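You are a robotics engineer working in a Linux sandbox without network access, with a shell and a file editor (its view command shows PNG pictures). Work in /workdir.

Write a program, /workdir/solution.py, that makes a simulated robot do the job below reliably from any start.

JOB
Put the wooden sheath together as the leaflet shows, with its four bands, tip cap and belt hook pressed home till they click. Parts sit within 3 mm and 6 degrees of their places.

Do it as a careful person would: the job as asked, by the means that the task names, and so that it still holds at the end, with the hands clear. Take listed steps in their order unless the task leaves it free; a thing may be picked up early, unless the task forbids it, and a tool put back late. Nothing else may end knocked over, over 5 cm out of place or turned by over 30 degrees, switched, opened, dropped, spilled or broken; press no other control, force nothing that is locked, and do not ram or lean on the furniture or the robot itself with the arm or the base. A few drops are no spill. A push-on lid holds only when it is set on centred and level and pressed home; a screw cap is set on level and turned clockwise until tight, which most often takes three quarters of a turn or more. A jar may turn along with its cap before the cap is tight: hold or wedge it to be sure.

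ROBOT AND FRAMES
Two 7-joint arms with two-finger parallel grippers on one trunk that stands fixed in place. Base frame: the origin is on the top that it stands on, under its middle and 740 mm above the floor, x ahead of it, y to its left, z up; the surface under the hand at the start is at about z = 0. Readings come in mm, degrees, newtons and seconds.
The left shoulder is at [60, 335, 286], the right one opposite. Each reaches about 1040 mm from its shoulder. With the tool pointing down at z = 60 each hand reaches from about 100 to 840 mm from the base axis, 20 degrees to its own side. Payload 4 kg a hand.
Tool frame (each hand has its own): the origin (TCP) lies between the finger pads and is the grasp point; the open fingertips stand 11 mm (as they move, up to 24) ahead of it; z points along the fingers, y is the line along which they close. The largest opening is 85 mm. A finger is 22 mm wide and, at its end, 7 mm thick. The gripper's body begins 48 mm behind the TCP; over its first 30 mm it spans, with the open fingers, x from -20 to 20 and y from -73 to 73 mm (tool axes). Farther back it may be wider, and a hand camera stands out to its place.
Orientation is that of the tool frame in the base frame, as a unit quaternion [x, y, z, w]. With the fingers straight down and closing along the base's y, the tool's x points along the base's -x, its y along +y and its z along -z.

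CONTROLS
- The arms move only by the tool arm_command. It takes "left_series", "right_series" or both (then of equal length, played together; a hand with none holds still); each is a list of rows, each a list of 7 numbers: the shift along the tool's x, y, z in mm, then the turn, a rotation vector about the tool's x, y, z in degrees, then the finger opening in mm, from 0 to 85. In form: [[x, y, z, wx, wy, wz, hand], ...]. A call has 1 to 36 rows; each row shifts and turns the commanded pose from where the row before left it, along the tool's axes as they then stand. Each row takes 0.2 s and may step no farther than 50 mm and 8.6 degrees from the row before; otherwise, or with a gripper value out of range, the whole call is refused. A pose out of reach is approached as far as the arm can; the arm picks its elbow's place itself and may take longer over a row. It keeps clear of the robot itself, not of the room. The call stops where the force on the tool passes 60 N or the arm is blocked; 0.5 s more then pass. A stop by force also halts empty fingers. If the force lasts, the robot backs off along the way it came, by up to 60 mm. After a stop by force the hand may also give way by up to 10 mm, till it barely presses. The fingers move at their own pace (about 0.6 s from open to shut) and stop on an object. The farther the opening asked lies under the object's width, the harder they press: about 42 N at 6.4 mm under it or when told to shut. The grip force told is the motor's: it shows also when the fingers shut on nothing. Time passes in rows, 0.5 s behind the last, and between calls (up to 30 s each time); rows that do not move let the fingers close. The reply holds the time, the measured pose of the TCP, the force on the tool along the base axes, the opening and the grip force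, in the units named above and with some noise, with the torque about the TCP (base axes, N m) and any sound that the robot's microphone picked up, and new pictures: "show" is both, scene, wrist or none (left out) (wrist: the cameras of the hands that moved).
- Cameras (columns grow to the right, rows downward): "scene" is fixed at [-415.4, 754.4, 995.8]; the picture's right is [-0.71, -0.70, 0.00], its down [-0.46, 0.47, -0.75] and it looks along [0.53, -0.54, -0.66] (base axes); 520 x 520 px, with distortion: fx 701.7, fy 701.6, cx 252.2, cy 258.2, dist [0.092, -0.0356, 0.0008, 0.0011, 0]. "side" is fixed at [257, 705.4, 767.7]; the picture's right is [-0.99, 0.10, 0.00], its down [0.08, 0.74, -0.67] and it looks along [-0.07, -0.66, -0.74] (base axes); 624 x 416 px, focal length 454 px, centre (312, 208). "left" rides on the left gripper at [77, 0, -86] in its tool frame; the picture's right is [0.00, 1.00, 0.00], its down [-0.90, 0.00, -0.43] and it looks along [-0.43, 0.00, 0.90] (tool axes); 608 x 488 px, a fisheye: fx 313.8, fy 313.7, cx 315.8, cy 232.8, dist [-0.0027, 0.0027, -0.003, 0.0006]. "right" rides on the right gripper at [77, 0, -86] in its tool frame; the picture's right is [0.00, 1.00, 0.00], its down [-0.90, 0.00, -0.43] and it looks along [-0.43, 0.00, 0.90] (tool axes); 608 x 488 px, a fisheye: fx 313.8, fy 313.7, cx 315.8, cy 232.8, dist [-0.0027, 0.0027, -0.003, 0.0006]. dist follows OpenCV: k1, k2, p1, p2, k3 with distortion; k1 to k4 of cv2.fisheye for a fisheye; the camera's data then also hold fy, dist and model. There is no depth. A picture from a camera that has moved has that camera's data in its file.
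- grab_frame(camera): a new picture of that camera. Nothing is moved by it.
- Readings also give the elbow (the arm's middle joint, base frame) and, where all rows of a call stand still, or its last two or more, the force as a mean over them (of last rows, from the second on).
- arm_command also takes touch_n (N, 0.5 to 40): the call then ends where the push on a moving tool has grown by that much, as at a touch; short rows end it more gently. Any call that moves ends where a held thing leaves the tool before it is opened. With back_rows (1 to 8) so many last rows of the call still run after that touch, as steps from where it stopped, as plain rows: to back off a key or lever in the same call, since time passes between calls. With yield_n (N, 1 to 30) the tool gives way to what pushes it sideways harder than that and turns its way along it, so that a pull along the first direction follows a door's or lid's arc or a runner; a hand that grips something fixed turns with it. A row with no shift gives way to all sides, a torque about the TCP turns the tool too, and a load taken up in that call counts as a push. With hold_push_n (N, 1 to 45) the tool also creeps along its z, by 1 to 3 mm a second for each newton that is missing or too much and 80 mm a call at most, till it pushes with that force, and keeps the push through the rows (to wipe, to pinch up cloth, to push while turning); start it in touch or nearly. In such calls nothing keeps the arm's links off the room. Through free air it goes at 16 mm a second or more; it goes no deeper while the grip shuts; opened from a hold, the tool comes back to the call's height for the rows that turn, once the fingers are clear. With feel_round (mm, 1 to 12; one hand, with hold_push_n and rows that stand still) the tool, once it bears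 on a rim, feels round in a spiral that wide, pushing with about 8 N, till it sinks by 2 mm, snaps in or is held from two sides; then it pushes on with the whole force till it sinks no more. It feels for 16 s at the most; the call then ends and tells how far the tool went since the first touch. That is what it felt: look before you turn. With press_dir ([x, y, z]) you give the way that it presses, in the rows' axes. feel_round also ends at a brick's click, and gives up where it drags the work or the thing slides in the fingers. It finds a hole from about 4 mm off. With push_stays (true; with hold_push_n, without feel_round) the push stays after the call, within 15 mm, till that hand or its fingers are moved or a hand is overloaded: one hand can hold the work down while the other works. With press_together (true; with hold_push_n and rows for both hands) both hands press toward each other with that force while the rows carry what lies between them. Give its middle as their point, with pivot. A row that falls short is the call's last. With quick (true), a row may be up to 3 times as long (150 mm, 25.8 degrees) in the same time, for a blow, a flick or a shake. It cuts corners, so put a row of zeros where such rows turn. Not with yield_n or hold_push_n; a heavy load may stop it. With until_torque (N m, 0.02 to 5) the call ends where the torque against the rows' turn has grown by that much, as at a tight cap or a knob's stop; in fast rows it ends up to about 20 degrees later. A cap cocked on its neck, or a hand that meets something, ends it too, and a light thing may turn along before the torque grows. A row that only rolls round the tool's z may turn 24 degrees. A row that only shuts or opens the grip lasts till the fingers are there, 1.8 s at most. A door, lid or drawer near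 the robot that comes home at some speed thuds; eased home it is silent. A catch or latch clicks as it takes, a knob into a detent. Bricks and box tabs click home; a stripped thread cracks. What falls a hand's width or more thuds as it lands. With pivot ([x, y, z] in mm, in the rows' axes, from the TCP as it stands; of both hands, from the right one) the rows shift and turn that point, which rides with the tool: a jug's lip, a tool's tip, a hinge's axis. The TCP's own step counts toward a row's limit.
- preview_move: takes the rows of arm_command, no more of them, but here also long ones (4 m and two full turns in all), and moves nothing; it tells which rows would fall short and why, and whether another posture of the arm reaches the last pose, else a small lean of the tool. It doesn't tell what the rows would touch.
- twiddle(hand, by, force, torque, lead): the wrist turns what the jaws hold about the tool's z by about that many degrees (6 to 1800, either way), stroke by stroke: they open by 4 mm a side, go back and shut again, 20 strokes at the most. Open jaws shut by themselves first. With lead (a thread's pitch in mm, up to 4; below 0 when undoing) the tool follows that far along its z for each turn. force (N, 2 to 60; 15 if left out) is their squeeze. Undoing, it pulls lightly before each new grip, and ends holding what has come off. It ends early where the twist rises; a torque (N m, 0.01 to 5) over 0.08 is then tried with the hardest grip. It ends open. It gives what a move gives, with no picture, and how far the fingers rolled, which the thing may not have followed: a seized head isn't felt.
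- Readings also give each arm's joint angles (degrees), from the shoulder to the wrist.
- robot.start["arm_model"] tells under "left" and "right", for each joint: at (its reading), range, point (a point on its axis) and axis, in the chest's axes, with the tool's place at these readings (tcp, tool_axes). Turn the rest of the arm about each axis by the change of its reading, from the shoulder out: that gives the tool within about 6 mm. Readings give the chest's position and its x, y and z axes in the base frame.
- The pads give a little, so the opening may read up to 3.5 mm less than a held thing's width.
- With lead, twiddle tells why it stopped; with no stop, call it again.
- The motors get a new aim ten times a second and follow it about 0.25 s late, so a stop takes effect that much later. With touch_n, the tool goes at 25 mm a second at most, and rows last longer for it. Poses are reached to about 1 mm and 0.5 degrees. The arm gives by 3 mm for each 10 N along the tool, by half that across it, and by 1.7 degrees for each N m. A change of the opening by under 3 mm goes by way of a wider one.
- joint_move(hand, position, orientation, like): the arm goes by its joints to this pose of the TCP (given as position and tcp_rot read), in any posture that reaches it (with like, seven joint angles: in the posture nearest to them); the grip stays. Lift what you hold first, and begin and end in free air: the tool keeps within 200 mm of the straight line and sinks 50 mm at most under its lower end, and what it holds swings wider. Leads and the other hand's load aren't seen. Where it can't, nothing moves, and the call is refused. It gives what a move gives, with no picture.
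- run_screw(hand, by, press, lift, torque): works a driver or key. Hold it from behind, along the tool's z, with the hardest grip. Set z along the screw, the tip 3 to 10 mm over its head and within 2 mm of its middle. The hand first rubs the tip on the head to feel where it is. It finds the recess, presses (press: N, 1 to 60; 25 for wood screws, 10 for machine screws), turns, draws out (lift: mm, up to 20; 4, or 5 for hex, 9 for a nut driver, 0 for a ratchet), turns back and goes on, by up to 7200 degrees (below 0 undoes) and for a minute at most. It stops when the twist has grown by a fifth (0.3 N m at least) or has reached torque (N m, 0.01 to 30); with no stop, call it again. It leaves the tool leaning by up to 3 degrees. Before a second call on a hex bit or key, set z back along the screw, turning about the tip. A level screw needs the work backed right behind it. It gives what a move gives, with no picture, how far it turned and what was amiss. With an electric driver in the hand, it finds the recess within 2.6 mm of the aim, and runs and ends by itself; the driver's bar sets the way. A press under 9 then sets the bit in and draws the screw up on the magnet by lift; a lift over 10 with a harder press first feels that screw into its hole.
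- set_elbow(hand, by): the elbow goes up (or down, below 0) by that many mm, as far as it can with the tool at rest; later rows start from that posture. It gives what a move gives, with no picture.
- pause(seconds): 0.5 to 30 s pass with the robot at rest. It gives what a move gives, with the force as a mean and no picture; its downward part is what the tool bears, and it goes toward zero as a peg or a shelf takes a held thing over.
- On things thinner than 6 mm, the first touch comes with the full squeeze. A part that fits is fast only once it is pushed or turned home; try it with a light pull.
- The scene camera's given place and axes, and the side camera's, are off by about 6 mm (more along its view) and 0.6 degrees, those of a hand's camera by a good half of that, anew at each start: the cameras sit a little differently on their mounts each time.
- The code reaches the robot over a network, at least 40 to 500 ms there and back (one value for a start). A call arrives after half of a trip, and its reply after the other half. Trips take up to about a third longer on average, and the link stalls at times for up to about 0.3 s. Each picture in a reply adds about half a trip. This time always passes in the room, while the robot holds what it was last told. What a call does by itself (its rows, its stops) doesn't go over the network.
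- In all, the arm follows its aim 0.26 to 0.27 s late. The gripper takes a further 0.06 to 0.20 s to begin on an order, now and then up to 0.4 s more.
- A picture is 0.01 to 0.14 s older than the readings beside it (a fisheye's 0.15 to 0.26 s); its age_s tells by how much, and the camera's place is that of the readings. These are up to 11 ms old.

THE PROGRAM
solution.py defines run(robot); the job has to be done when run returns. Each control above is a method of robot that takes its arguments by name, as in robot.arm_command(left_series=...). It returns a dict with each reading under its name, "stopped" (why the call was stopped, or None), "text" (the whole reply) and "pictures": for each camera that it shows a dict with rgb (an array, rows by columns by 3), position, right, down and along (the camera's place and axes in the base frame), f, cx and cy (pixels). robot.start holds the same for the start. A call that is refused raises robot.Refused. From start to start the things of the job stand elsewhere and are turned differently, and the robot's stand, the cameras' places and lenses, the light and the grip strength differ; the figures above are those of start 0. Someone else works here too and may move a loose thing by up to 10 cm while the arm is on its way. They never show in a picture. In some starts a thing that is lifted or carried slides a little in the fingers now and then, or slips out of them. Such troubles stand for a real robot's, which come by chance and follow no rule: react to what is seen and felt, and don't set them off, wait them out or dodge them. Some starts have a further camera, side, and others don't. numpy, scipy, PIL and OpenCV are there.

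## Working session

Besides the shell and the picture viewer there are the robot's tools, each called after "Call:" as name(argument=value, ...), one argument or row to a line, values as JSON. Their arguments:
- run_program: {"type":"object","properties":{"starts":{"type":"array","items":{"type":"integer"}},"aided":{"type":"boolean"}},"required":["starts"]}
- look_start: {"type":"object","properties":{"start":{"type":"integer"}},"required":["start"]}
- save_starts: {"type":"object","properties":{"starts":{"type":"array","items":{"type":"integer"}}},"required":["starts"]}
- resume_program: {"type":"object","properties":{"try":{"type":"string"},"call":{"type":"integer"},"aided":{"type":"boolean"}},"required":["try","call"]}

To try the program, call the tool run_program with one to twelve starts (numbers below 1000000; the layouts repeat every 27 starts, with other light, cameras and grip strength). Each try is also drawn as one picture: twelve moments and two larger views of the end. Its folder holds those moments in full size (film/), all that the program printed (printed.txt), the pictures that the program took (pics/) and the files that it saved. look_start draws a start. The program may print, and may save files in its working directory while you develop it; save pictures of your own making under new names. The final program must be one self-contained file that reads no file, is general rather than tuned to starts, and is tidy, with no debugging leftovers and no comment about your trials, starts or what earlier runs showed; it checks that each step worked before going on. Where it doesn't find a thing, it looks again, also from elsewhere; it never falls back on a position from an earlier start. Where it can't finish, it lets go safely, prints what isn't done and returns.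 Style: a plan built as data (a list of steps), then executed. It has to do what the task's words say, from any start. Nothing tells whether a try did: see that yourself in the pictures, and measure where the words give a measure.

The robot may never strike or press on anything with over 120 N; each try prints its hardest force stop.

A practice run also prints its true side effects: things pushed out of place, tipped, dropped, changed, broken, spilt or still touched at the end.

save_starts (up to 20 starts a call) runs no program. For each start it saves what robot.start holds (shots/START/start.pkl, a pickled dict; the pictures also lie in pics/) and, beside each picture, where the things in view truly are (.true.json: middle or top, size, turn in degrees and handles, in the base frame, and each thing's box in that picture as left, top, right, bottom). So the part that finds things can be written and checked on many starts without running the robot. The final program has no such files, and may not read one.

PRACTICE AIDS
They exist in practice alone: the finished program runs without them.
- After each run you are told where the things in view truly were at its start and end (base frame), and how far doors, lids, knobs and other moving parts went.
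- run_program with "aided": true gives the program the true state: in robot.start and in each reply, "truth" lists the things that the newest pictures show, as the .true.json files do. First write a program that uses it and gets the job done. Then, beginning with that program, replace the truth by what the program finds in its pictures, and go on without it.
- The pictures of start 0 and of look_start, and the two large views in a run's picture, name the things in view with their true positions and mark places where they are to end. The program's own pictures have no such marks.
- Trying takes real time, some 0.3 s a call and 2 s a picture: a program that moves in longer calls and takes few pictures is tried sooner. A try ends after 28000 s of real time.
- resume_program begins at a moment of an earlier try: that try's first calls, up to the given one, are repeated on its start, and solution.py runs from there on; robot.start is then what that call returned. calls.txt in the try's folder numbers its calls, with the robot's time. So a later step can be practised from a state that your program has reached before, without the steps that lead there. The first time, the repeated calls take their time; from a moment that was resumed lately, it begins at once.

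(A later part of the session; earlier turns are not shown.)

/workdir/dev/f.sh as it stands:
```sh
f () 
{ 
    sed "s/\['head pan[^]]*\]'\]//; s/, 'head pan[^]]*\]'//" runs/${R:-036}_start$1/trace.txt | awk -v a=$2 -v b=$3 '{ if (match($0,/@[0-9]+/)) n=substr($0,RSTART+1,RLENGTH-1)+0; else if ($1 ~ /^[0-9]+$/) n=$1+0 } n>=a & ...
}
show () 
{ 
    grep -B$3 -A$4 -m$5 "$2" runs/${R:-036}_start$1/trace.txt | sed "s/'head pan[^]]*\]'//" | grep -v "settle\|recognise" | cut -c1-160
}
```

Call:
run_program(
  starts=[18,24,2,14,25,7,4,5,10,12,13,17],
  aided=true,
)

```text
start 18: the program ran to its end; ended at 1251 s after 803 calls; force stops 0; side effects: none; picture: runs/036_start18/film.png
truly, at the start (base frame, mm): sheath back middle [223.0, -23.0, 6.0], turned -104.0 degrees; carved sheath front middle [342.0, -41.0, 9.0], turned -96.0 degrees; sheath peg middle [383.0, 157.0, 8.0], turned 2.0 degrees; sheath peg middle [153.0, -86.0, 8.0], turned 88.0 degrees; sheath peg middle [227.0, 153.0, 3.0], turned -13.0 degrees; sheath peg middle [254.0, 78.0, 8.0], turned 160.0 degrees; brass band middle [359.0, -387.0, 16.0], turned 108.0 degrees; brass band middle [84.0, -214.0, 15.0], turned -60.0 degrees; brass band middle [159.0, -277.0, 14.0], turned -118.0 degrees; brass band middle [339.0, -296.0, 13.0], turned -107.0 degrees; brass tip cap middle [295.0, -442.0, 12.0], turned 113.0 degrees; belt hook middle [126.0, 32.0, 14.0], turned 149.0 degrees; sheath leaflet middle [545.0, -121.0, 133.0], turned -93.0 degrees
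truly, at the end (base frame, mm): sheath back middle [360.0, -64.0, 7.0], turned -17.0 degrees; carved sheath front middle [361.0, -64.0, 22.0], turned -91.0 degrees; brass band middle [354.0, 22.0, 16.0], turned -23.0 degrees; brass band middle [353.0, -43.0, 15.0], turned -168.0 degrees; brass band middle [353.0, -108.0, 14.0], turned -13.0 degrees; brass band middle [352.0, -168.0, 13.0], turned -46.0 degrees; brass tip cap middle [352.0, -233.0, 13.0], turned -178.0 degrees; belt hook middle [354.0, 56.0, 37.0], turned -91.0 degrees; sheath leaflet middle [545.0, -121.0, 133.0], turned -93.0 degrees
put peg 4 in: no way was found to move the peg
slide band 3 on: the sheath did not come up
The sheath is put together.
cpu 58 heard snap@426 snap@510 snap@644 snap@701 snap@764 snap@795

start 24: the program ran to its end; ended at 1102 s after 717 calls; force stops 0; side effects: none; picture: runs/036_start24/film.png
truly, at the start (base frame, mm): sheath back middle [233.0, 5.0, 6.0], turned -105.0 degrees; carved sheath front middle [324.0, -23.0, 9.0], turned -90.0 degrees; sheath peg middle [269.0, 226.0, 8.0], turned 166.0 degrees; sheath peg middle [326.0, 240.0, 8.0], turned 36.0 degrees; sheath peg middle [157.0, 49.0, 8.0], turned -166.0 degrees; sheath peg middle [117.0, 106.0, 8.0], turned 77.0 degrees; brass band middle [192.0, -358.0, 16.0], turned 88.0 degrees; brass band middle [96.0, -157.0, 15.0], turned -70.0 degrees; brass band middle [239.0, -275.0, 14.0], turned -82.0 degrees; brass band middle [299.0, -234.0, 13.0], turned -128.0 degrees; brass tip cap middle [263.0, -422.0, 12.0], turned 91.0 degrees; belt hook middle [335.0, 380.0, 14.0], turned 170.0 degrees; sheath leaflet middle [554.0, 38.0, 133.0], turned -108.0 degrees
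truly, at the end (base frame, mm): sheath back middle [342.0, 56.0, 7.0], turned -45.0 degrees; carved sheath front middle [342.0, 56.0, 22.0], turned -90.0 degrees; brass band middle [335.0, 143.0, 16.0], turned -71.0 degrees; brass band middle [335.0, 78.0, 15.0], turned -138.0 degrees; brass band middle [335.0, 13.0, 14.0], turned -171.0 degrees; brass band middle [335.0, -47.0, 13.0], turned -6.0 degrees; brass tip cap middle [335.0, -112.0, 13.0], turned -176.0 degrees; belt hook middle [335.0, 177.0, 37.0], turned -90.0 degrees; sheath leaflet middle [554.0, 38.0, 133.0], turned -108.0 degrees
The sheath is put together.
cpu 50 heard snap@407 snap@485 snap@560 snap@612 snap@679 snap@709

start 2: the program ran to its end; ended at 1321 s after 808 calls; force stops 0; side effects: none; picture: runs/036_start2/film.png
truly, at the start (base frame, mm): sheath back middle [229.0, 141.0, 6.0], turned -103.0 degrees; carved sheath front middle [333.0, 79.0, 9.0], turned -91.0 degrees; sheath peg middle [230.0, 487.0, 8.0], turned -44.0 degrees; sheath peg middle [80.0, 160.0, 8.0], turned 35.0 degrees; sheath peg middle [279.0, 341.0, 8.0], turned -22.0 degrees; sheath peg middle [153.0, 118.0, 8.0], turned -122.0 degrees; brass band middle [346.0, -225.0, 16.0], turned 101.0 degrees; brass band middle [82.0, -99.0, 15.0], turned -71.0 degrees; brass band middle [163.0, -195.0, 14.0], turned -78.0 degrees; brass band middle [282.0, -124.0, 13.0], turned -109.0 degrees; brass tip cap middle [382.0, -315.0, 12.0], turned 89.0 degrees; belt hook middle [369.0, 294.0, 14.0], turned 134.0 degrees; sheath leaflet middle [535.0, -15.0, 133.0], turned -91.0 degrees
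truly, at the end (base frame, mm): sheath back middle [358.0, 65.0, 8.0], turned 1.0 degrees; carved sheath front middle [358.0, 65.0, 22.0], turned -92.0 degrees; brass band middle [353.0, 152.0, 16.0], turned 0.0 degrees; brass band middle [351.0, 87.0, 15.0], turned 0.0 degrees; brass band middle [350.0, 22.0, 14.0], turned 179.0 degrees; brass band middle [348.0, -38.0, 13.0], turned 3.0 degrees; brass tip cap middle [347.0, -103.0, 12.0], turned 2.0 degrees; belt hook middle [354.0, 186.0, 37.0], turned -92.0 degrees; sheath leaflet middle [535.0, -15.0, 133.0], turned -91.0 degrees
put peg 2 in: the left arm was stopped on its way
slide band 3 on: the sheath did not come up
The sheath is put together.
cpu 68 heard snap@449 snap@528 snap@655 snap@711 snap@770 snap@800

start 14: the program ran to its end; ended at 1954 s after 1338 calls; force stops 0; side effects: none; picture: runs/036_start14/film.png
truly, at the start (base frame, mm): sheath back middle [656.0, 57.0, 6.0], turned 178.0 degrees; carved sheath front middle [582.0, -66.0, 9.0], turned 179.0 degrees; sheath peg middle [556.0, 170.0, 8.0], turned 132.0 degrees; sheath peg middle [663.0, 85.0, 19.0], turned -133.0 degrees; sheath peg middle [916.0, 201.0, 8.0], turned 106.0 degrees; sheath peg middle [890.0, 107.0, 8.0], turned 22.0 degrees; brass band middle [409.0, 58.0, 16.0], turned 25.0 degrees; brass band middle [365.0, 179.0, 15.0], turned -172.0 degrees; brass band middle [276.0, 39.0, 14.0], turned 151.0 degrees; brass band middle [361.0, -81.0, 13.0], turned 132.0 degrees; brass tip cap middle [156.0, 95.0, 12.0], turned -28.0 degrees; belt hook middle [939.0, -61.0, 14.0], turned 131.0 degrees; sheath leaflet middle [577.0, -243.0, 133.0], turned 176.0 degrees
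truly, at the end (base frame, mm): sheath back middle [596.0, 69.0, 7.0], turned -173.0 degrees; carved sheath front middle [596.0, 69.0, 22.0], turned 98.0 degrees; brass band middle [616.0, -16.0, 16.0], turned -176.0 degrees; brass band middle [607.0, 49.0, 15.0], turned -176.0 degrees; brass band middle [597.0, 113.0, 14.0], turned 13.0 degrees; brass band middle [588.0, 172.0, 13.0], turned 11.0 degrees; brass tip cap middle [579.0, 237.0, 12.0], turned 7.0 degrees; belt hook middle [960.0, -175.0, 14.0], turned 139.0 degrees; sheath leaflet middle [577.0, -243.0, 133.0], turned 176.0 degrees
put peg 4 in: the fingers hold 0 mm of the peg, not 6
slide band 4 on: the left arm was stopped on its way
slide tip cap on: the tip cap did not come up
put the belt hook in: no way was found to move the belt hook
put the belt hook in: no way was found to move the belt hook
put the belt hook in: no way was found to move the belt hook
put the belt hook in: no way was found to move the belt hook
put the belt hook in: no way was found to move the belt hook
put the belt hook in: no way was found to move the belt hook
put the belt hook in no way was found to move the belt hook ABORT
cpu 146 heard snap@506 snap@579 snap@661 snap@935 snap@1080

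start 25: the program ran to its end; ended at 1539 s after 849 calls; force stops 0; side effects: none; picture: runs/036_start25/film.png
truly, at the start (base frame, mm): sheath back middle [237.0, -2.0, 6.0], turned -103.0 degrees; carved sheath front middle [340.0, -17.0, 9.0], turned -91.0 degrees; sheath peg middle [161.0, -10.0, 8.0], turned -77.0 degrees; sheath peg middle [163.0, -40.0, 8.0], turned 44.0 degrees; sheath peg middle [241.0, -2.0, 19.0], turned 169.0 degrees; brass band middle [327.0, -377.0, 16.0], turned 71.0 degrees; brass band middle [209.0, -247.0, 15.0], turned -62.0 degrees; brass band middle [158.0, -356.0, 14.0], turned -76.0 degrees; brass band middle [351.0, -265.0, 13.0], turned -144.0 degrees; brass tip cap middle [197.0, -421.0, 12.0], turned 97.0 degrees; belt hook middle [261.0, 315.0, 14.0], turned 113.0 degrees; sheath leaflet middle [503.0, 58.0, 133.0], turned -92.0 degrees
truly, at the end (base frame, mm): sheath back middle [341.0, -57.0, 7.0], turned 95.0 degrees; carved sheath front middle [341.0, -56.0, 22.0], turned -91.0 degrees; brass band middle [335.0, 30.0, 16.0], turned 114.0 degrees; brass band middle [334.0, -35.0, 15.0], turned 178.0 degrees; brass band middle [333.0, -100.0, 14.0], turned 0.0 degrees; brass band middle [332.0, -160.0, 13.0], turned 28.0 degrees; brass tip cap middle [331.0, -225.0, 12.0], turned 174.0 degrees; belt hook middle [335.0, 65.0, 37.0], turned -91.0 degrees; sheath leaflet middle [503.0, 58.0, 133.0], turned -92.0 degrees
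put peg 3 in: the peg is not where it was
slide band 1 on: no way was found to move the band 1
slide band 1 on: no way was found to move the band 1
slide band 1 on: no way was found to move the band 1
The sheath is put together.
cpu 96 heard snap@593 snap@663 snap@714 snap@765 snap@814 snap@841

start 7: the program ran to its end; ended at 1723 s after 1038 calls; force stops 0; side effects: none; picture: runs/036_start7/film.png
truly, at the start (base frame, mm): sheath back middle [174.0, -82.0, 6.0], turned -106.0 degrees; carved sheath front middle [269.0, -122.0, 9.0], turned -90.0 degrees; sheath peg middle [251.0, 78.0, 8.0], turned 148.0 degrees; sheath peg middle [260.0, 241.0, 8.0], turned 22.0 degrees; sheath peg middle [334.0, 150.0, 8.0], turned -83.0 degrees; sheath peg middle [99.0, 24.0, 8.0], turned 18.0 degrees; brass band middle [194.0, -383.0, 16.0], turned 92.0 degrees; brass band middle [170.0, -334.0, 15.0], turned -94.0 degrees; brass band middle [126.0, -459.0, 14.0], turned -60.0 degrees; brass band middle [240.0, -338.0, 13.0], turned -138.0 degrees; brass tip cap middle [299.0, -494.0, 12.0], turned 47.0 degrees; belt hook middle [185.0, 295.0, 14.0], turned 37.0 degrees; sheath leaflet middle [482.0, -14.0, 133.0], turned -99.0 degrees
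truly, at the end (base frame, mm): sheath back middle [320.0, 60.0, 7.0], turned -8.0 degrees; carved sheath front middle [320.0, 60.0, 22.0], turned 80.0 degrees; brass band middle [313.0, -26.0, 16.0], turned -4.0 degrees; brass band middle [324.0, 38.0, 15.0], turned -5.0 degrees; brass band middle [334.0, 102.0, 14.0], turned 165.0 degrees; brass band middle [345.0, 161.0, 13.0], turned 171.0 degrees; brass tip cap middle [356.0, 225.0, 12.0], turned 173.0 degrees; belt hook middle [307.0, -60.0, 37.0], turned 80.0 degrees; sheath leaflet middle [482.0, -14.0, 133.0], turned -99.0 degrees
lay the front on the pegs: the front met something over its place
lay the front on the pegs: the front did not go in
slide tip cap on: the right arm was stopped on its way
press tip cap home: the sheath did not come up
The sheath is put together.
cpu 83 heard snap@560 snap@655 snap@729 snap@803 snap@1001 snap@1030

start 4: the program ran to its end; ended at 1182 s after 731 calls; force stops 0; side effects: none; picture: runs/036_start4/film.png
truly, at the start (base frame, mm): sheath back middle [223.0, 62.0, 6.0], turned -102.0 degrees; carved sheath front middle [329.0, -3.0, 9.0], turned -92.0 degrees; sheath peg middle [391.0, 9.0, 8.0], turned -70.0 degrees; sheath peg middle [293.0, 404.0, 8.0], turned 83.0 degrees; sheath peg middle [436.0, 247.0, 8.0], turned -95.0 degrees; brass band middle [291.0, -320.0, 16.0], turned 64.0 degrees; brass band middle [217.0, -190.0, 15.0], turned -122.0 degrees; brass band middle [189.0, -341.0, 14.0], turned -48.0 degrees; brass band middle [306.0, -235.0, 13.0], turned -143.0 degrees; brass tip cap middle [182.0, -437.0, 12.0], turned 121.0 degrees; belt hook middle [140.0, 376.0, 14.0], turned -19.0 degrees; sheath leaflet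 middle [543.0, -21.0, 133.0], turned -88.0 degrees
truly, at the end (base frame, mm): sheath back middle [355.0, 24.0, 7.0], turned -166.0 degrees; carved sheath front middle [354.0, 24.0, 22.0], turned -91.0 degrees; brass band middle [348.0, 110.0, 16.0], turned -134.0 degrees; brass band middle [347.0, 45.0, 15.0], turned -142.0 degrees; brass band middle [346.0, -20.0, 14.0], turned -12.0 degrees; brass band middle [345.0, -80.0, 13.0], turned -7.0 degrees; brass tip cap middle [344.0, -145.0, 12.0], turned -3.0 degrees; belt hook middle [349.0, 144.0, 37.0], turned -91.0 degrees; sheath leaflet middle [543.0, -21.0, 133.0], turned -88.0 degrees
slide band 3 on: the band 3 is not where it was
The sheath is put together.
cpu 62 heard snap@382 snap@454 snap@552 snap@625 snap@672 snap@723

start 5: the program ran to its end; ended at 1087 s after 648 calls; force stops 0; side effects: none; picture: runs/036_start5/film.png
truly, at the start (base frame, mm): sheath back middle [227.0, 26.0, 6.0], turned -101.0 degrees; carved sheath front middle [345.0, 16.0, 9.0], turned -99.0 degrees; sheath peg middle [193.0, 188.0, 19.0], turned 121.0 degrees; sheath peg middle [175.0, 290.0, 8.0], turned -109.0 degrees; sheath peg middle [132.0, 27.0, 8.0], turned 91.0 degrees; sheath peg middle [142.0, 79.0, 8.0], turned -14.0 degrees; brass band middle [386.0, -281.0, 16.0], turned 67.0 degrees; brass band middle [70.0, -243.0, 15.0], turned -112.0 degrees; brass band middle [293.0, -312.0, 14.0], turned -77.0 degrees; brass band middle [194.0, -193.0, 13.0], turned -122.0 degrees; brass tip cap middle [279.0, -371.0, 12.0], turned 72.0 degrees; belt hook middle [129.0, 121.0, 14.0], turned 150.0 degrees; sheath leaflet middle [544.0, 63.0, 133.0], turned -87.0 degrees
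truly, at the end (base frame, mm): sheath back middle [373.0, 31.0, 7.0], turned -54.0 degrees; carved sheath front middle [373.0, 31.0, 22.0], turned -91.0 degrees; brass band middle [367.0, 118.0, 16.0], turned -78.0 degrees; brass band middle [366.0, 53.0, 15.0], turned -164.0 degrees; brass band middle [365.0, -12.0, 14.0], turned -20.0 degrees; brass band middle [364.0, -72.0, 13.0], turned -161.0 degrees; brass tip cap middle [364.0, -137.0, 13.0], turned -3.0 degrees; belt hook middle [367.0, 152.0, 37.0], turned -91.0 degrees; sheath leaflet middle [544.0, 63.0, 133.0], turned -87.0 degrees
The sheath is put together.
cpu 47 heard snap@364 snap@430 snap@484 snap@549 snap@610 snap@640

start 10: the program ran to its end; ended at 1332 s after 737 calls; force stops 0; side effects: none; picture: runs/036_start10/film.png
truly, at the start (base frame, mm): sheath back middle [220.0, 113.0, 6.0], turned -105.0 degrees; carved sheath front middle [326.0, 57.0, 9.0], turned -88.0 degrees; sheath peg middle [118.0, 69.0, 8.0], turned 43.0 degrees; sheath peg middle [220.0, 189.0, 19.0], turned -64.0 degrees; sheath peg middle [262.0, 134.0, 8.0], turned 136.0 degrees; sheath peg middle [313.0, 313.0, 8.0], turned 79.0 degrees; brass band middle [421.0, -213.0, 16.0], turned 130.0 degrees; brass band middle [168.0, -171.0, 15.0], turned -103.0 degrees; brass band middle [209.0, -256.0, 14.0], turned -113.0 degrees; brass band middle [210.0, -102.0, 13.0], turned -130.0 degrees; brass tip cap middle [207.0, -338.0, 12.0], turned 89.0 degrees; belt hook middle [263.0, 307.0, 9.0], turned -160.0 degrees; sheath leaflet middle [511.0, 122.0, 133.0], turned -83.0 degrees
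truly, at the end (base frame, mm): sheath back middle [359.0, -198.0, 8.0], turned 4.0 degrees; carved sheath front middle [359.0, -198.0, 22.0], turned -90.0 degrees; brass band middle [351.0, -112.0, 16.0], turned 3.0 degrees; brass band middle [351.0, -177.0, 15.0], turned 173.0 degrees; brass band middle [351.0, -242.0, 14.0], turned 176.0 degrees; brass band middle [351.0, -302.0, 13.0], turned 174.0 degrees; brass tip cap middle [351.0, -367.0, 12.0], turned 24.0 degrees; belt hook middle [352.0, -77.0, 37.0], turned -90.0 degrees; sheath leaflet middle [511.0, 122.0, 133.0], turned -83.0 degrees
put peg 4 in: the right hand found no free way
The sheath is put together.
cpu 57 heard snap@374 snap@443 snap@515 snap@583 snap@670 snap@729

start 12: the program ran to its end; ended at 1062 s after 699 calls; force stops 0; side effects: none; picture: runs/036_start12/film.png
truly, at the start (base frame, mm): sheath back middle [647.0, 63.0, 6.0], turned 166.0 degrees; carved sheath front middle [568.0, -36.0, 9.0], turned 180.0 degrees; sheath peg middle [798.0, 193.0, 8.0], turned -90.0 degrees; sheath peg middle [739.0, 76.0, 19.0], turned 123.0 degrees; sheath peg middle [647.0, 130.0, 8.0], turned 80.0 degrees; sheath peg middle [705.0, -116.0, 8.0], turned 24.0 degrees; brass band middle [242.0, 80.0, 16.0], turned -8.0 degrees; brass band middle [420.0, 132.0, 15.0], turned 147.0 degrees; brass band middle [363.0, 153.0, 14.0], turned 177.0 degrees; brass band middle [428.0, -119.0, 13.0], turned 137.0 degrees; brass tip cap middle [185.0, 23.0, 12.0], turned -32.0 degrees; belt hook middle [666.0, 179.0, 14.0], turned 87.0 degrees; sheath leaflet middle [601.0, -276.0, 133.0], turned -178.0 degrees
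truly, at the end (base frame, mm): sheath back middle [597.0, 78.0, 7.0], turned 41.0 degrees; carved sheath front middle [597.0, 78.0, 22.0], turned 100.0 degrees; brass band middle [619.0, -6.0, 16.0], turned 57.0 degrees; brass band middle [608.0, 58.0, 15.0], turned 176.0 degrees; brass band middle [597.0, 122.0, 14.0], turned 38.0 degrees; brass band middle [586.0, 181.0, 13.0], turned -176.0 degrees; brass tip cap middle [575.0, 245.0, 13.0], turned 12.0 degrees; belt hook middle [625.0, -39.0, 37.0], turned 100.0 degrees; sheath leaflet middle [601.0, -276.0, 133.0], turned -178.0 degrees
The sheath is put together.
cpu 49 heard snap@382 snap@456 snap@536 snap@595 snap@657 snap@691

start 13: the program ran to its end; ended at 1296 s after 765 calls; force stops 0; side effects: none; picture: runs/036_start13/film.png
truly, at the start (base frame, mm): sheath back middle [243.0, 69.0, 6.0], turned -103.0 degrees; carved sheath front middle [338.0, 26.0, 9.0], turned -89.0 degrees; sheath peg middle [157.0, 25.0, 8.0], turned 86.0 degrees; sheath peg middle [325.0, 231.0, 8.0], turned -169.0 degrees; sheath peg middle [279.0, 284.0, 8.0], turned 173.0 degrees; sheath peg middle [157.0, 75.0, 8.0], turned -16.0 degrees; brass band middle [349.0, -255.0, 16.0], turned 133.0 degrees; brass band middle [180.0, -214.0, 15.0], turned -121.0 degrees; brass band middle [279.0, -301.0, 14.0], turned -90.0 degrees; brass band middle [300.0, -186.0, 13.0], turned -141.0 degrees; brass tip cap middle [254.0, -381.0, 12.0], turned 119.0 degrees; belt hook middle [102.0, 240.0, 14.0], turned 101.0 degrees; sheath leaflet middle [526.0, 19.0, 133.0], turned -91.0 degrees
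truly, at the end (base frame, mm): sheath back middle [355.0, 86.0, 7.0], turned -88.0 degrees; carved sheath front middle [355.0, 86.0, 22.0], turned -91.0 degrees; brass band middle [348.0, 173.0, 16.0], turned -114.0 degrees; brass band middle [348.0, 108.0, 15.0], turned -141.0 degrees; brass band middle [347.0, 43.0, 14.0], turned -27.0 degrees; brass band middle [346.0, -17.0, 13.0], turned -171.0 degrees; brass tip cap middle [346.0, -82.0, 12.0], turned -3.0 degrees; belt hook middle [348.0, 207.0, 37.0], turned -90.0 degrees; sheath leaflet middle [526.0, 19.0, 133.0], turned -91.0 degrees
lay the front on the pegs: the right arm was stopped on its way
The sheath is put together.
cpu 61 heard snap@452 snap@518 snap@591 snap@659 snap@717 snap@753

start 17: the program ran to its end; ended at 1565 s after 1010 calls; force stops 0; side effects: none; picture: runs/036_start17/film.png
truly, at the start (base frame, mm): sheath back middle [241.0, -73.0, 6.0], turned -102.0 degrees; carved sheath front middle [344.0, -39.0, 9.0], turned -91.0 degrees; sheath peg middle [443.0, -46.0, 8.0], turned 163.0 degrees; sheath peg middle [134.0, -88.0, 8.0], turned 45.0 degrees; sheath peg middle [127.0, 271.0, 8.0], turned 121.0 degrees; sheath peg middle [88.0, -3.0, 8.0], turned -63.0 degrees; brass band middle [185.0, -288.0, 16.0], turned 107.0 degrees; brass band middle [151.0, -373.0, 15.0], turned -64.0 degrees; brass band middle [263.0, -437.0, 14.0], turned -59.0 degrees; brass band middle [315.0, -381.0, 13.0], turned -114.0 degrees; brass tip cap middle [354.0, -507.0, 12.0], turned 93.0 degrees; belt hook middle [120.0, 145.0, 14.0], turned -37.0 degrees; sheath leaflet middle [577.0, -35.0, 133.0], turned -94.0 degrees
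truly, at the end (base frame, mm): sheath back middle [395.0, -2.0, 7.0], turned 177.0 degrees; carved sheath front middle [395.0, -2.0, 22.0], turned -90.0 degrees; brass band middle [388.0, 85.0, 16.0], turned 178.0 degrees; brass band middle [388.0, 20.0, 15.0], turned 1.0 degrees; brass band middle [388.0, -45.0, 14.0], turned 3.0 degrees; brass band middle [388.0, -105.0, 13.0], turned -177.0 degrees; brass tip cap middle [387.0, -170.0, 12.0], turned 176.0 degrees; belt hook middle [388.0, 119.0, 37.0], turned -90.0 degrees; sheath leaflet middle [577.0, -35.0, 133.0], turned -94.0 degrees
put peg 3 in: the right arm was stopped on its way
put peg 4 in: no way was found to move the peg
slide band 4 on: the band 4 did not come up
The sheath is put together.
cpu 63 heard snap@508 snap@580 snap@630 snap@892 snap@962 snap@1002
```

```bash
cd /workdir; sed -i 's/R:-035/R:-036/g' dev/f.sh; source dev/f.sh; grep -n "belt hook" runs/036_start14/trace.txt | head -5 | cut -c1-170; f 14 1082 1400 | grep -v "settle\|let_go" | cut -c1-170 | head -70; cat /tmp/k2.txt | cut -c1-330
```

```text
6:  take_stock @97 ['back', 'front', 'belt hook', 'peg', 'peg', 'peg', 'peg', 'band 1', 'band 2', 'band 3', 'band 4', 'tip cap', 'plate']
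17:    recognise belt hook @127 [946.0 -68.0  15.0] 0.16 [928.8 -57.6  13.0] yaw 148 up 1
18:    recognise belt hook @130 [926.0 -48.0  15.0] 0.31 [909.9 -42.2  13.0] yaw 0 up -1
19:    recognise belt hook @137 [914.0 196.0  15.0] 0.23 [934.8 194.6  13.0] yaw -180 up 1
20:    recognise belt hook @140 [662.0  80.0  15.0] 0.10 [658.2  81.7  13.0] yaw 5 up 1
      1082 r [602.2  73.4  31.8] F [-0.3  0.3 -4.2] T [-7  0  3] w 48.5 touch 
      1083 r [602.9  73.1  27.7] F [-0.8 -0.1 -0.5] T [27  0 10] w 48.5 touch 
== put the belt hook in @1085 t=1623 cpu=107
  TROUBLE no way was found to move the belt hook @1085
  free_hands @1085 
  make_room @1089 
  nudge @1089 belt hook
      1098 r [ 905.4 -109.3   35.2] F [ 0.1 -0.1  0.0] T [ 1 -1 -1] w 0.2 touch 
      1099 r [ 927.1 -148.5   38.0] F [ 0.0  0.5 -0.1] T [-3  1  1] w 0.2 touch 
== put the belt hook in @1100 t=1647 cpu=108
  take_stock @1106 ['belt hook']
    recognise belt hook @1112 [ 966.0 -180.0   15.0] 0.86 [ 960.0 -175.6   13.0] yaw 140 up 1
    recognise belt hook @1115 [ 960.0 -175.6   13.0] 0.85 [ 959.6 -175.3   13.0] yaw 139 up 1
  TROUBLE no way was found to move the belt hook @1115
  free_hands @1115 
  make_room @1119 
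  nudge @1119 belt hook
== put the belt hook in @1119 t=1671 cpu=110
  TROUBLE no way was found to move the belt hook @1119
  free_hands @1119 
  make_room @1123 
  nudge @1123 belt hook
  start_afresh @1123 
== look the table over @1123 t=1676 cpu=111
    calibrate right 6 696 [ 0.7  0.0 -0.2] [ 0.5 -1.2 -0.9]
    calibrate left 6 588 [-0.7 -0.3 -0.1] [-0.5  2.1  0.1]
    fit#64 survey leaflet support 0.61 d [ 0.1 -0.3  0.0] [-0.0  0.0 -0.0] at [ 578.5 -217.4  132.5] 176.22 T [ 577 -243  133] 176 0
  take_stock @1214 ['sheath', 'belt hook', 'plate']
    fit#65 find_halves sheath support 0.81 d [-1.9 -2.1  0.0] [-0.0  0.0  2.3] at [596.0  68.7  16.5] 98.28 T [596  69  22] 98 0
    fit#66 find_plate plate support 0.21 d [-0.4 -0.6 -0.0] [ 0.0 -0.0 -0.0] at [889.4  27.9  11.0] -90.02 T [ 960 -175   14] 139 0
    recognise belt hook @1223 [ 970.0 -184.0   15.0] 0.87 [ 960.4 -175.1   13.0] yaw 140 up 1
    recognise belt hook @1226 [ 960.4 -175.1   13.0] 0.86 [ 960.1 -175.6   13.0] yaw 140 up 1
== put the belt hook in @1226 t=1811 cpu=126
  TROUBLE no way was found to move the belt hook @1226
  free_hands @1226 
  make_room @1230 
  nudge @1230 belt hook
== put the belt hook in @1230 t=1817 cpu=127
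  TROUBLE no way was found to move the belt hook @1230
  free_hands @1230 
  make_room @1234 
  nudge @1234 belt hook
== put the belt hook in @1234 t=1822 cpu=128
  TROUBLE no way was found to move the belt hook @1234
  free_hands @1234 
  make_room @1238 
  nudge @1238 belt hook
  start_afresh @1238 
== look the table over @1238 t=1828 cpu=129
    calibrate right 6 650 [-0.4  0.0 -0.1] [ 0.3  0.9 -0.3]
    calibrate left 6 578 [1.0 0.1 0.1] [-0.5 -2.4  0.5]
    fit#67 survey leaflet support 0.64 d [-0.4 -0.1  0.0] [-0.0  0.0 -0.1] at [ 578.9 -217.3  132.5] 176.14 T [ 577 -243  133] 176 0
  take_stock @1326 ['sheath', 'belt hook', 'plate']
    fit#68 find_halves sheath support 0.79 d [-3.7 -1.0  0.0] [-0.0  0.0 -1.8] at [596.0  68.8  16.5] 98.24 T [596  69  22] 98 0
    fit#69 find_plate plate support 0.21 d [-0.5 -0.3  0.0] [ 0.0 -0.0  0.1] at [889.7  28.0  11.0] -89.94 T [ 960 -175   14] 139 0
    recognise belt hook @1335 [ 970.0 -184.0   15.0] 0.87 [ 960.1 -175.2   13.0] yaw 140 up 1
    recognise belt hook @1338 [ 960.1 -175.2   13.0] 0.86 [ 959.9 -175.4   13.0] yaw 140 up 1
== put the belt hook in @1338 t=1954 cpu=143
  TROUBLE no way was found to move the belt hook @1338
42 15 OK  33s rows 2781 takes 4 1 1 7 3 3 2 2 1 1 worst 1.8 ['put peg 4 in: no way was found to move the peg']  back@[162, 2, 6] band 2@[395, -7, 26] band 1@[404, -187, 7]
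46 19 OK  25s rows 2613 takes 4 0 1 7 1 2 5 1 1 2 worst 1.3 [] 
61 7 OK  46s rows 3278 takes 6 1 1 8 2 3 4 2 2 1 worst 3.3 ['put peg 4 in: no way was found to move the peg']  peg@[141, 101, 3] band 3@[309, -135, 7] band 2@[164, -293, 15]
78 24 OK  39s rows 2785 takes 6 0 1 7 2 2 2 4 1 1 worst 3.5 [] 
29 2 FAIL 77s rows 991 takes 11 1 0 0 0 0 0 0 0 0 worst 3.5 ['put peg 1 in: no way was found to move the peg', 'put peg 4 in: the right hand found no free way', 'Not done: put peg 4 in, lay the front on the pegs, slide ban']  tip cap@[377, -186, 17] peg@[396, 8, 3] back@[174, 99, 6]
58 4 FAIL 82s rows 956 takes 11 0 0 0 0 0 0 0 0 0 worst 0.8 ['put peg 4 in: the left hand found no free way', 'Not done: put peg 4 in, lay the front on the pegs, slide ban']  peg@[136, 38, 8] belt hook@[174, 240, 13] peg@[376, 24, 3]
75 21 FAIL 28s rows 2894 takes 4 0 1 19 1 2 2 0 0 0 worst 2.8 ['slide band 4 on: no way was found to move the band 4', 'Not done: slide band 4 on, press band 4 home, slide tip cap ']  belt hook@[108, -122, 13] band 4@[386, -44, 21] front@[311, -49, 9]
77 23 FAIL 44s rows 2173 takes 4 0 1 6 2 2 2 1 0 0 worst 2.8 ['slide tip cap on: no way was found to move the tip cap', 'make room: the left hand found no free way', 'nudged tip cap [ 187. -255.   17.] [ 0.9 -0.5 -0. ]', 'slide tip cap on: no hand got a view of the sheath', 'Not done: slide tip cap on, press tip cap home, put th
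27 0 OK  60s rows 3105 takes 6 1 1 8 1 2 2 2 2 2 worst 2.8 ['put peg 4 in: no way was found to move the peg', 'put the belt hook in: no way was found to move the belt hook', 'nudged belt hook [371. 379.   9.] [ 0. -1. -0.]', 'nudged belt hook [371. 344.   9.] [ 0. -1. -0.]', 'nudged belt hook [371. 309.   9.] [-0. -1. -0.]', 'nu
35 8 OK  96s rows 3203 takes 5 0 1 8 2 2 2 2 3 3 worst 3.4 ['put the belt hook in: no way was found to move the belt hook', 'make room: the right hand found no free way', 'nudged belt hook [  74. -146.   13.] [ 0.9  0.5 -0. ]', 'nudged belt hook [ 109. -146.   13.] [ 1. -0. -0.]', 'nudged belt hook [ 139. -129.   13.] [ 0.9  0.5
81 0 OK  65s rows 2921 takes 5 0 2 8 1 2 2 2 2 4 worst 1.5 ['put peg 4 in: no way was found to move the peg', 'put the belt hook in: no way was found to move the belt hook', 'put the belt hook in: the left hand found no free way']  peg@[379, 24, 3] belt hook@[402, 83, 9]
82 1 OK  25s rows 2526 takes 4 0 1 7 2 1 2 2 2 1 worst 2.2 [] 
83 2 OK  27s rows 2348 takes 5 1 1 7 1 2 2 1 1 1 worst 3.5 ['put peg 4 in: no way was found to move the peg']  back@[243, 104, 6] peg@[388, 52, 3] peg@[191, 157, 3]
84 3 OK  24s rows 2548 takes 4 0 1 7 3 2 2 1 2 1 worst 1.6 [] 
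85 4 OK  18s rows 2459 takes 4 0 1 7 2 2 2 2 1 1 worst 1.8 [] 
86 5 OK  24s rows 2644 takes 4 0 1 7 1 2 1 2 4 2 worst 1.1 ['put peg 4 in: no way was found to move the peg']  tip cap@[397, -18, 17] belt hook@[268, 68, 9] peg@[382, 12, 8]
87 6 OK  37s rows 2690 takes 6 0 1 7 1 2 2 2 2 1 worst 2.8 [] 
88 7 OK  28s rows 2956 takes 4 0 1 8 2 3 2 2 2 2 worst 4.3 [] 
89 8 OK  43s rows 2694 takes 6 0 1 7 2 2 2 2 2 1 worst 3.5 [] 
90 9 OK  23s rows 2526 takes 4 1 1 7 1 2 1 1 2 1 worst 1.6 ['put peg 4 in: no way was found to move the peg']  band 2@[408, 10, 26] front@[654, -62, 9] peg@[806, -98, 8]
91 10 OK  51s rows 2908 takes 6 0 2 7 1 2 2 4 2 1 worst 3.7 ['put peg 4 in: no way was found to move the peg', 'nudged peg [395. -12.   3.] [-0. -1. -0.]']  band 4@[372, -4, 7] peg@[395, 23, 3] belt hook@[311, 258, 13]
92 11 OK  20s rows 2428 takes 4 0 1 7 2 1 1 3 2 1 worst 2.1 [] 
93 12 OK  28s rows 2685 takes 5 0 1 7 2 2 3 1 2 1 worst 3.3 [] 
94 13 OK  21s rows 2702 takes 4 0 1 7 2 2 3 3 1 3 worst 2.1 [] 
95 14 OK  31s rows 2795 takes 6 0 1 7 1 2 2 2 2 2 worst 5.9 [] 
96 15 OK  29s rows 2646 takes 6 0 1 7 2 2 2 2 1 1 worst 2.8 [] 
97 16 OK  22s rows 2591 takes 5 1 1 7 1 1 2 1 3 1 worst 4.2 ['put peg 2 in: no way was found to move the peg']  peg@[532, 47, 8] peg@[662, 23, 3] tip cap@[364, 18, 12]
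Traceback (most recent call last):
  File "/tmp/kin/kin.py", line 87, in <module>
    for s in sys.argv[2:]: rehearse(int(s),int(sys.argv[1]))
                           ~~~~~~~~^^^^^^^^^^^^^^^^^^^^^^^^^
  File "/tmp/kin/kin.py", line 84, in rehearse
    print(seed,n,'OK ' if 'put together' in out.getvalue() else 'FAIL',f'{time.time()-t0:.0f}s rows {robot.rows} takes',' '.join(f'{c[s.name]}' for s in(PEG,BACK,FRONT,SHEATH,*BANDS,CAP,HOOK)),f'worst {max([0]+[g.cost for _,g in LOG]):.1f}',list(dict.fromkeys(lines)),info['note'] if lines else '',flush=True)
                                                                                                                                                                                                                                                                            ~~~~^^^^^^^^
KeyError: 'note'
```

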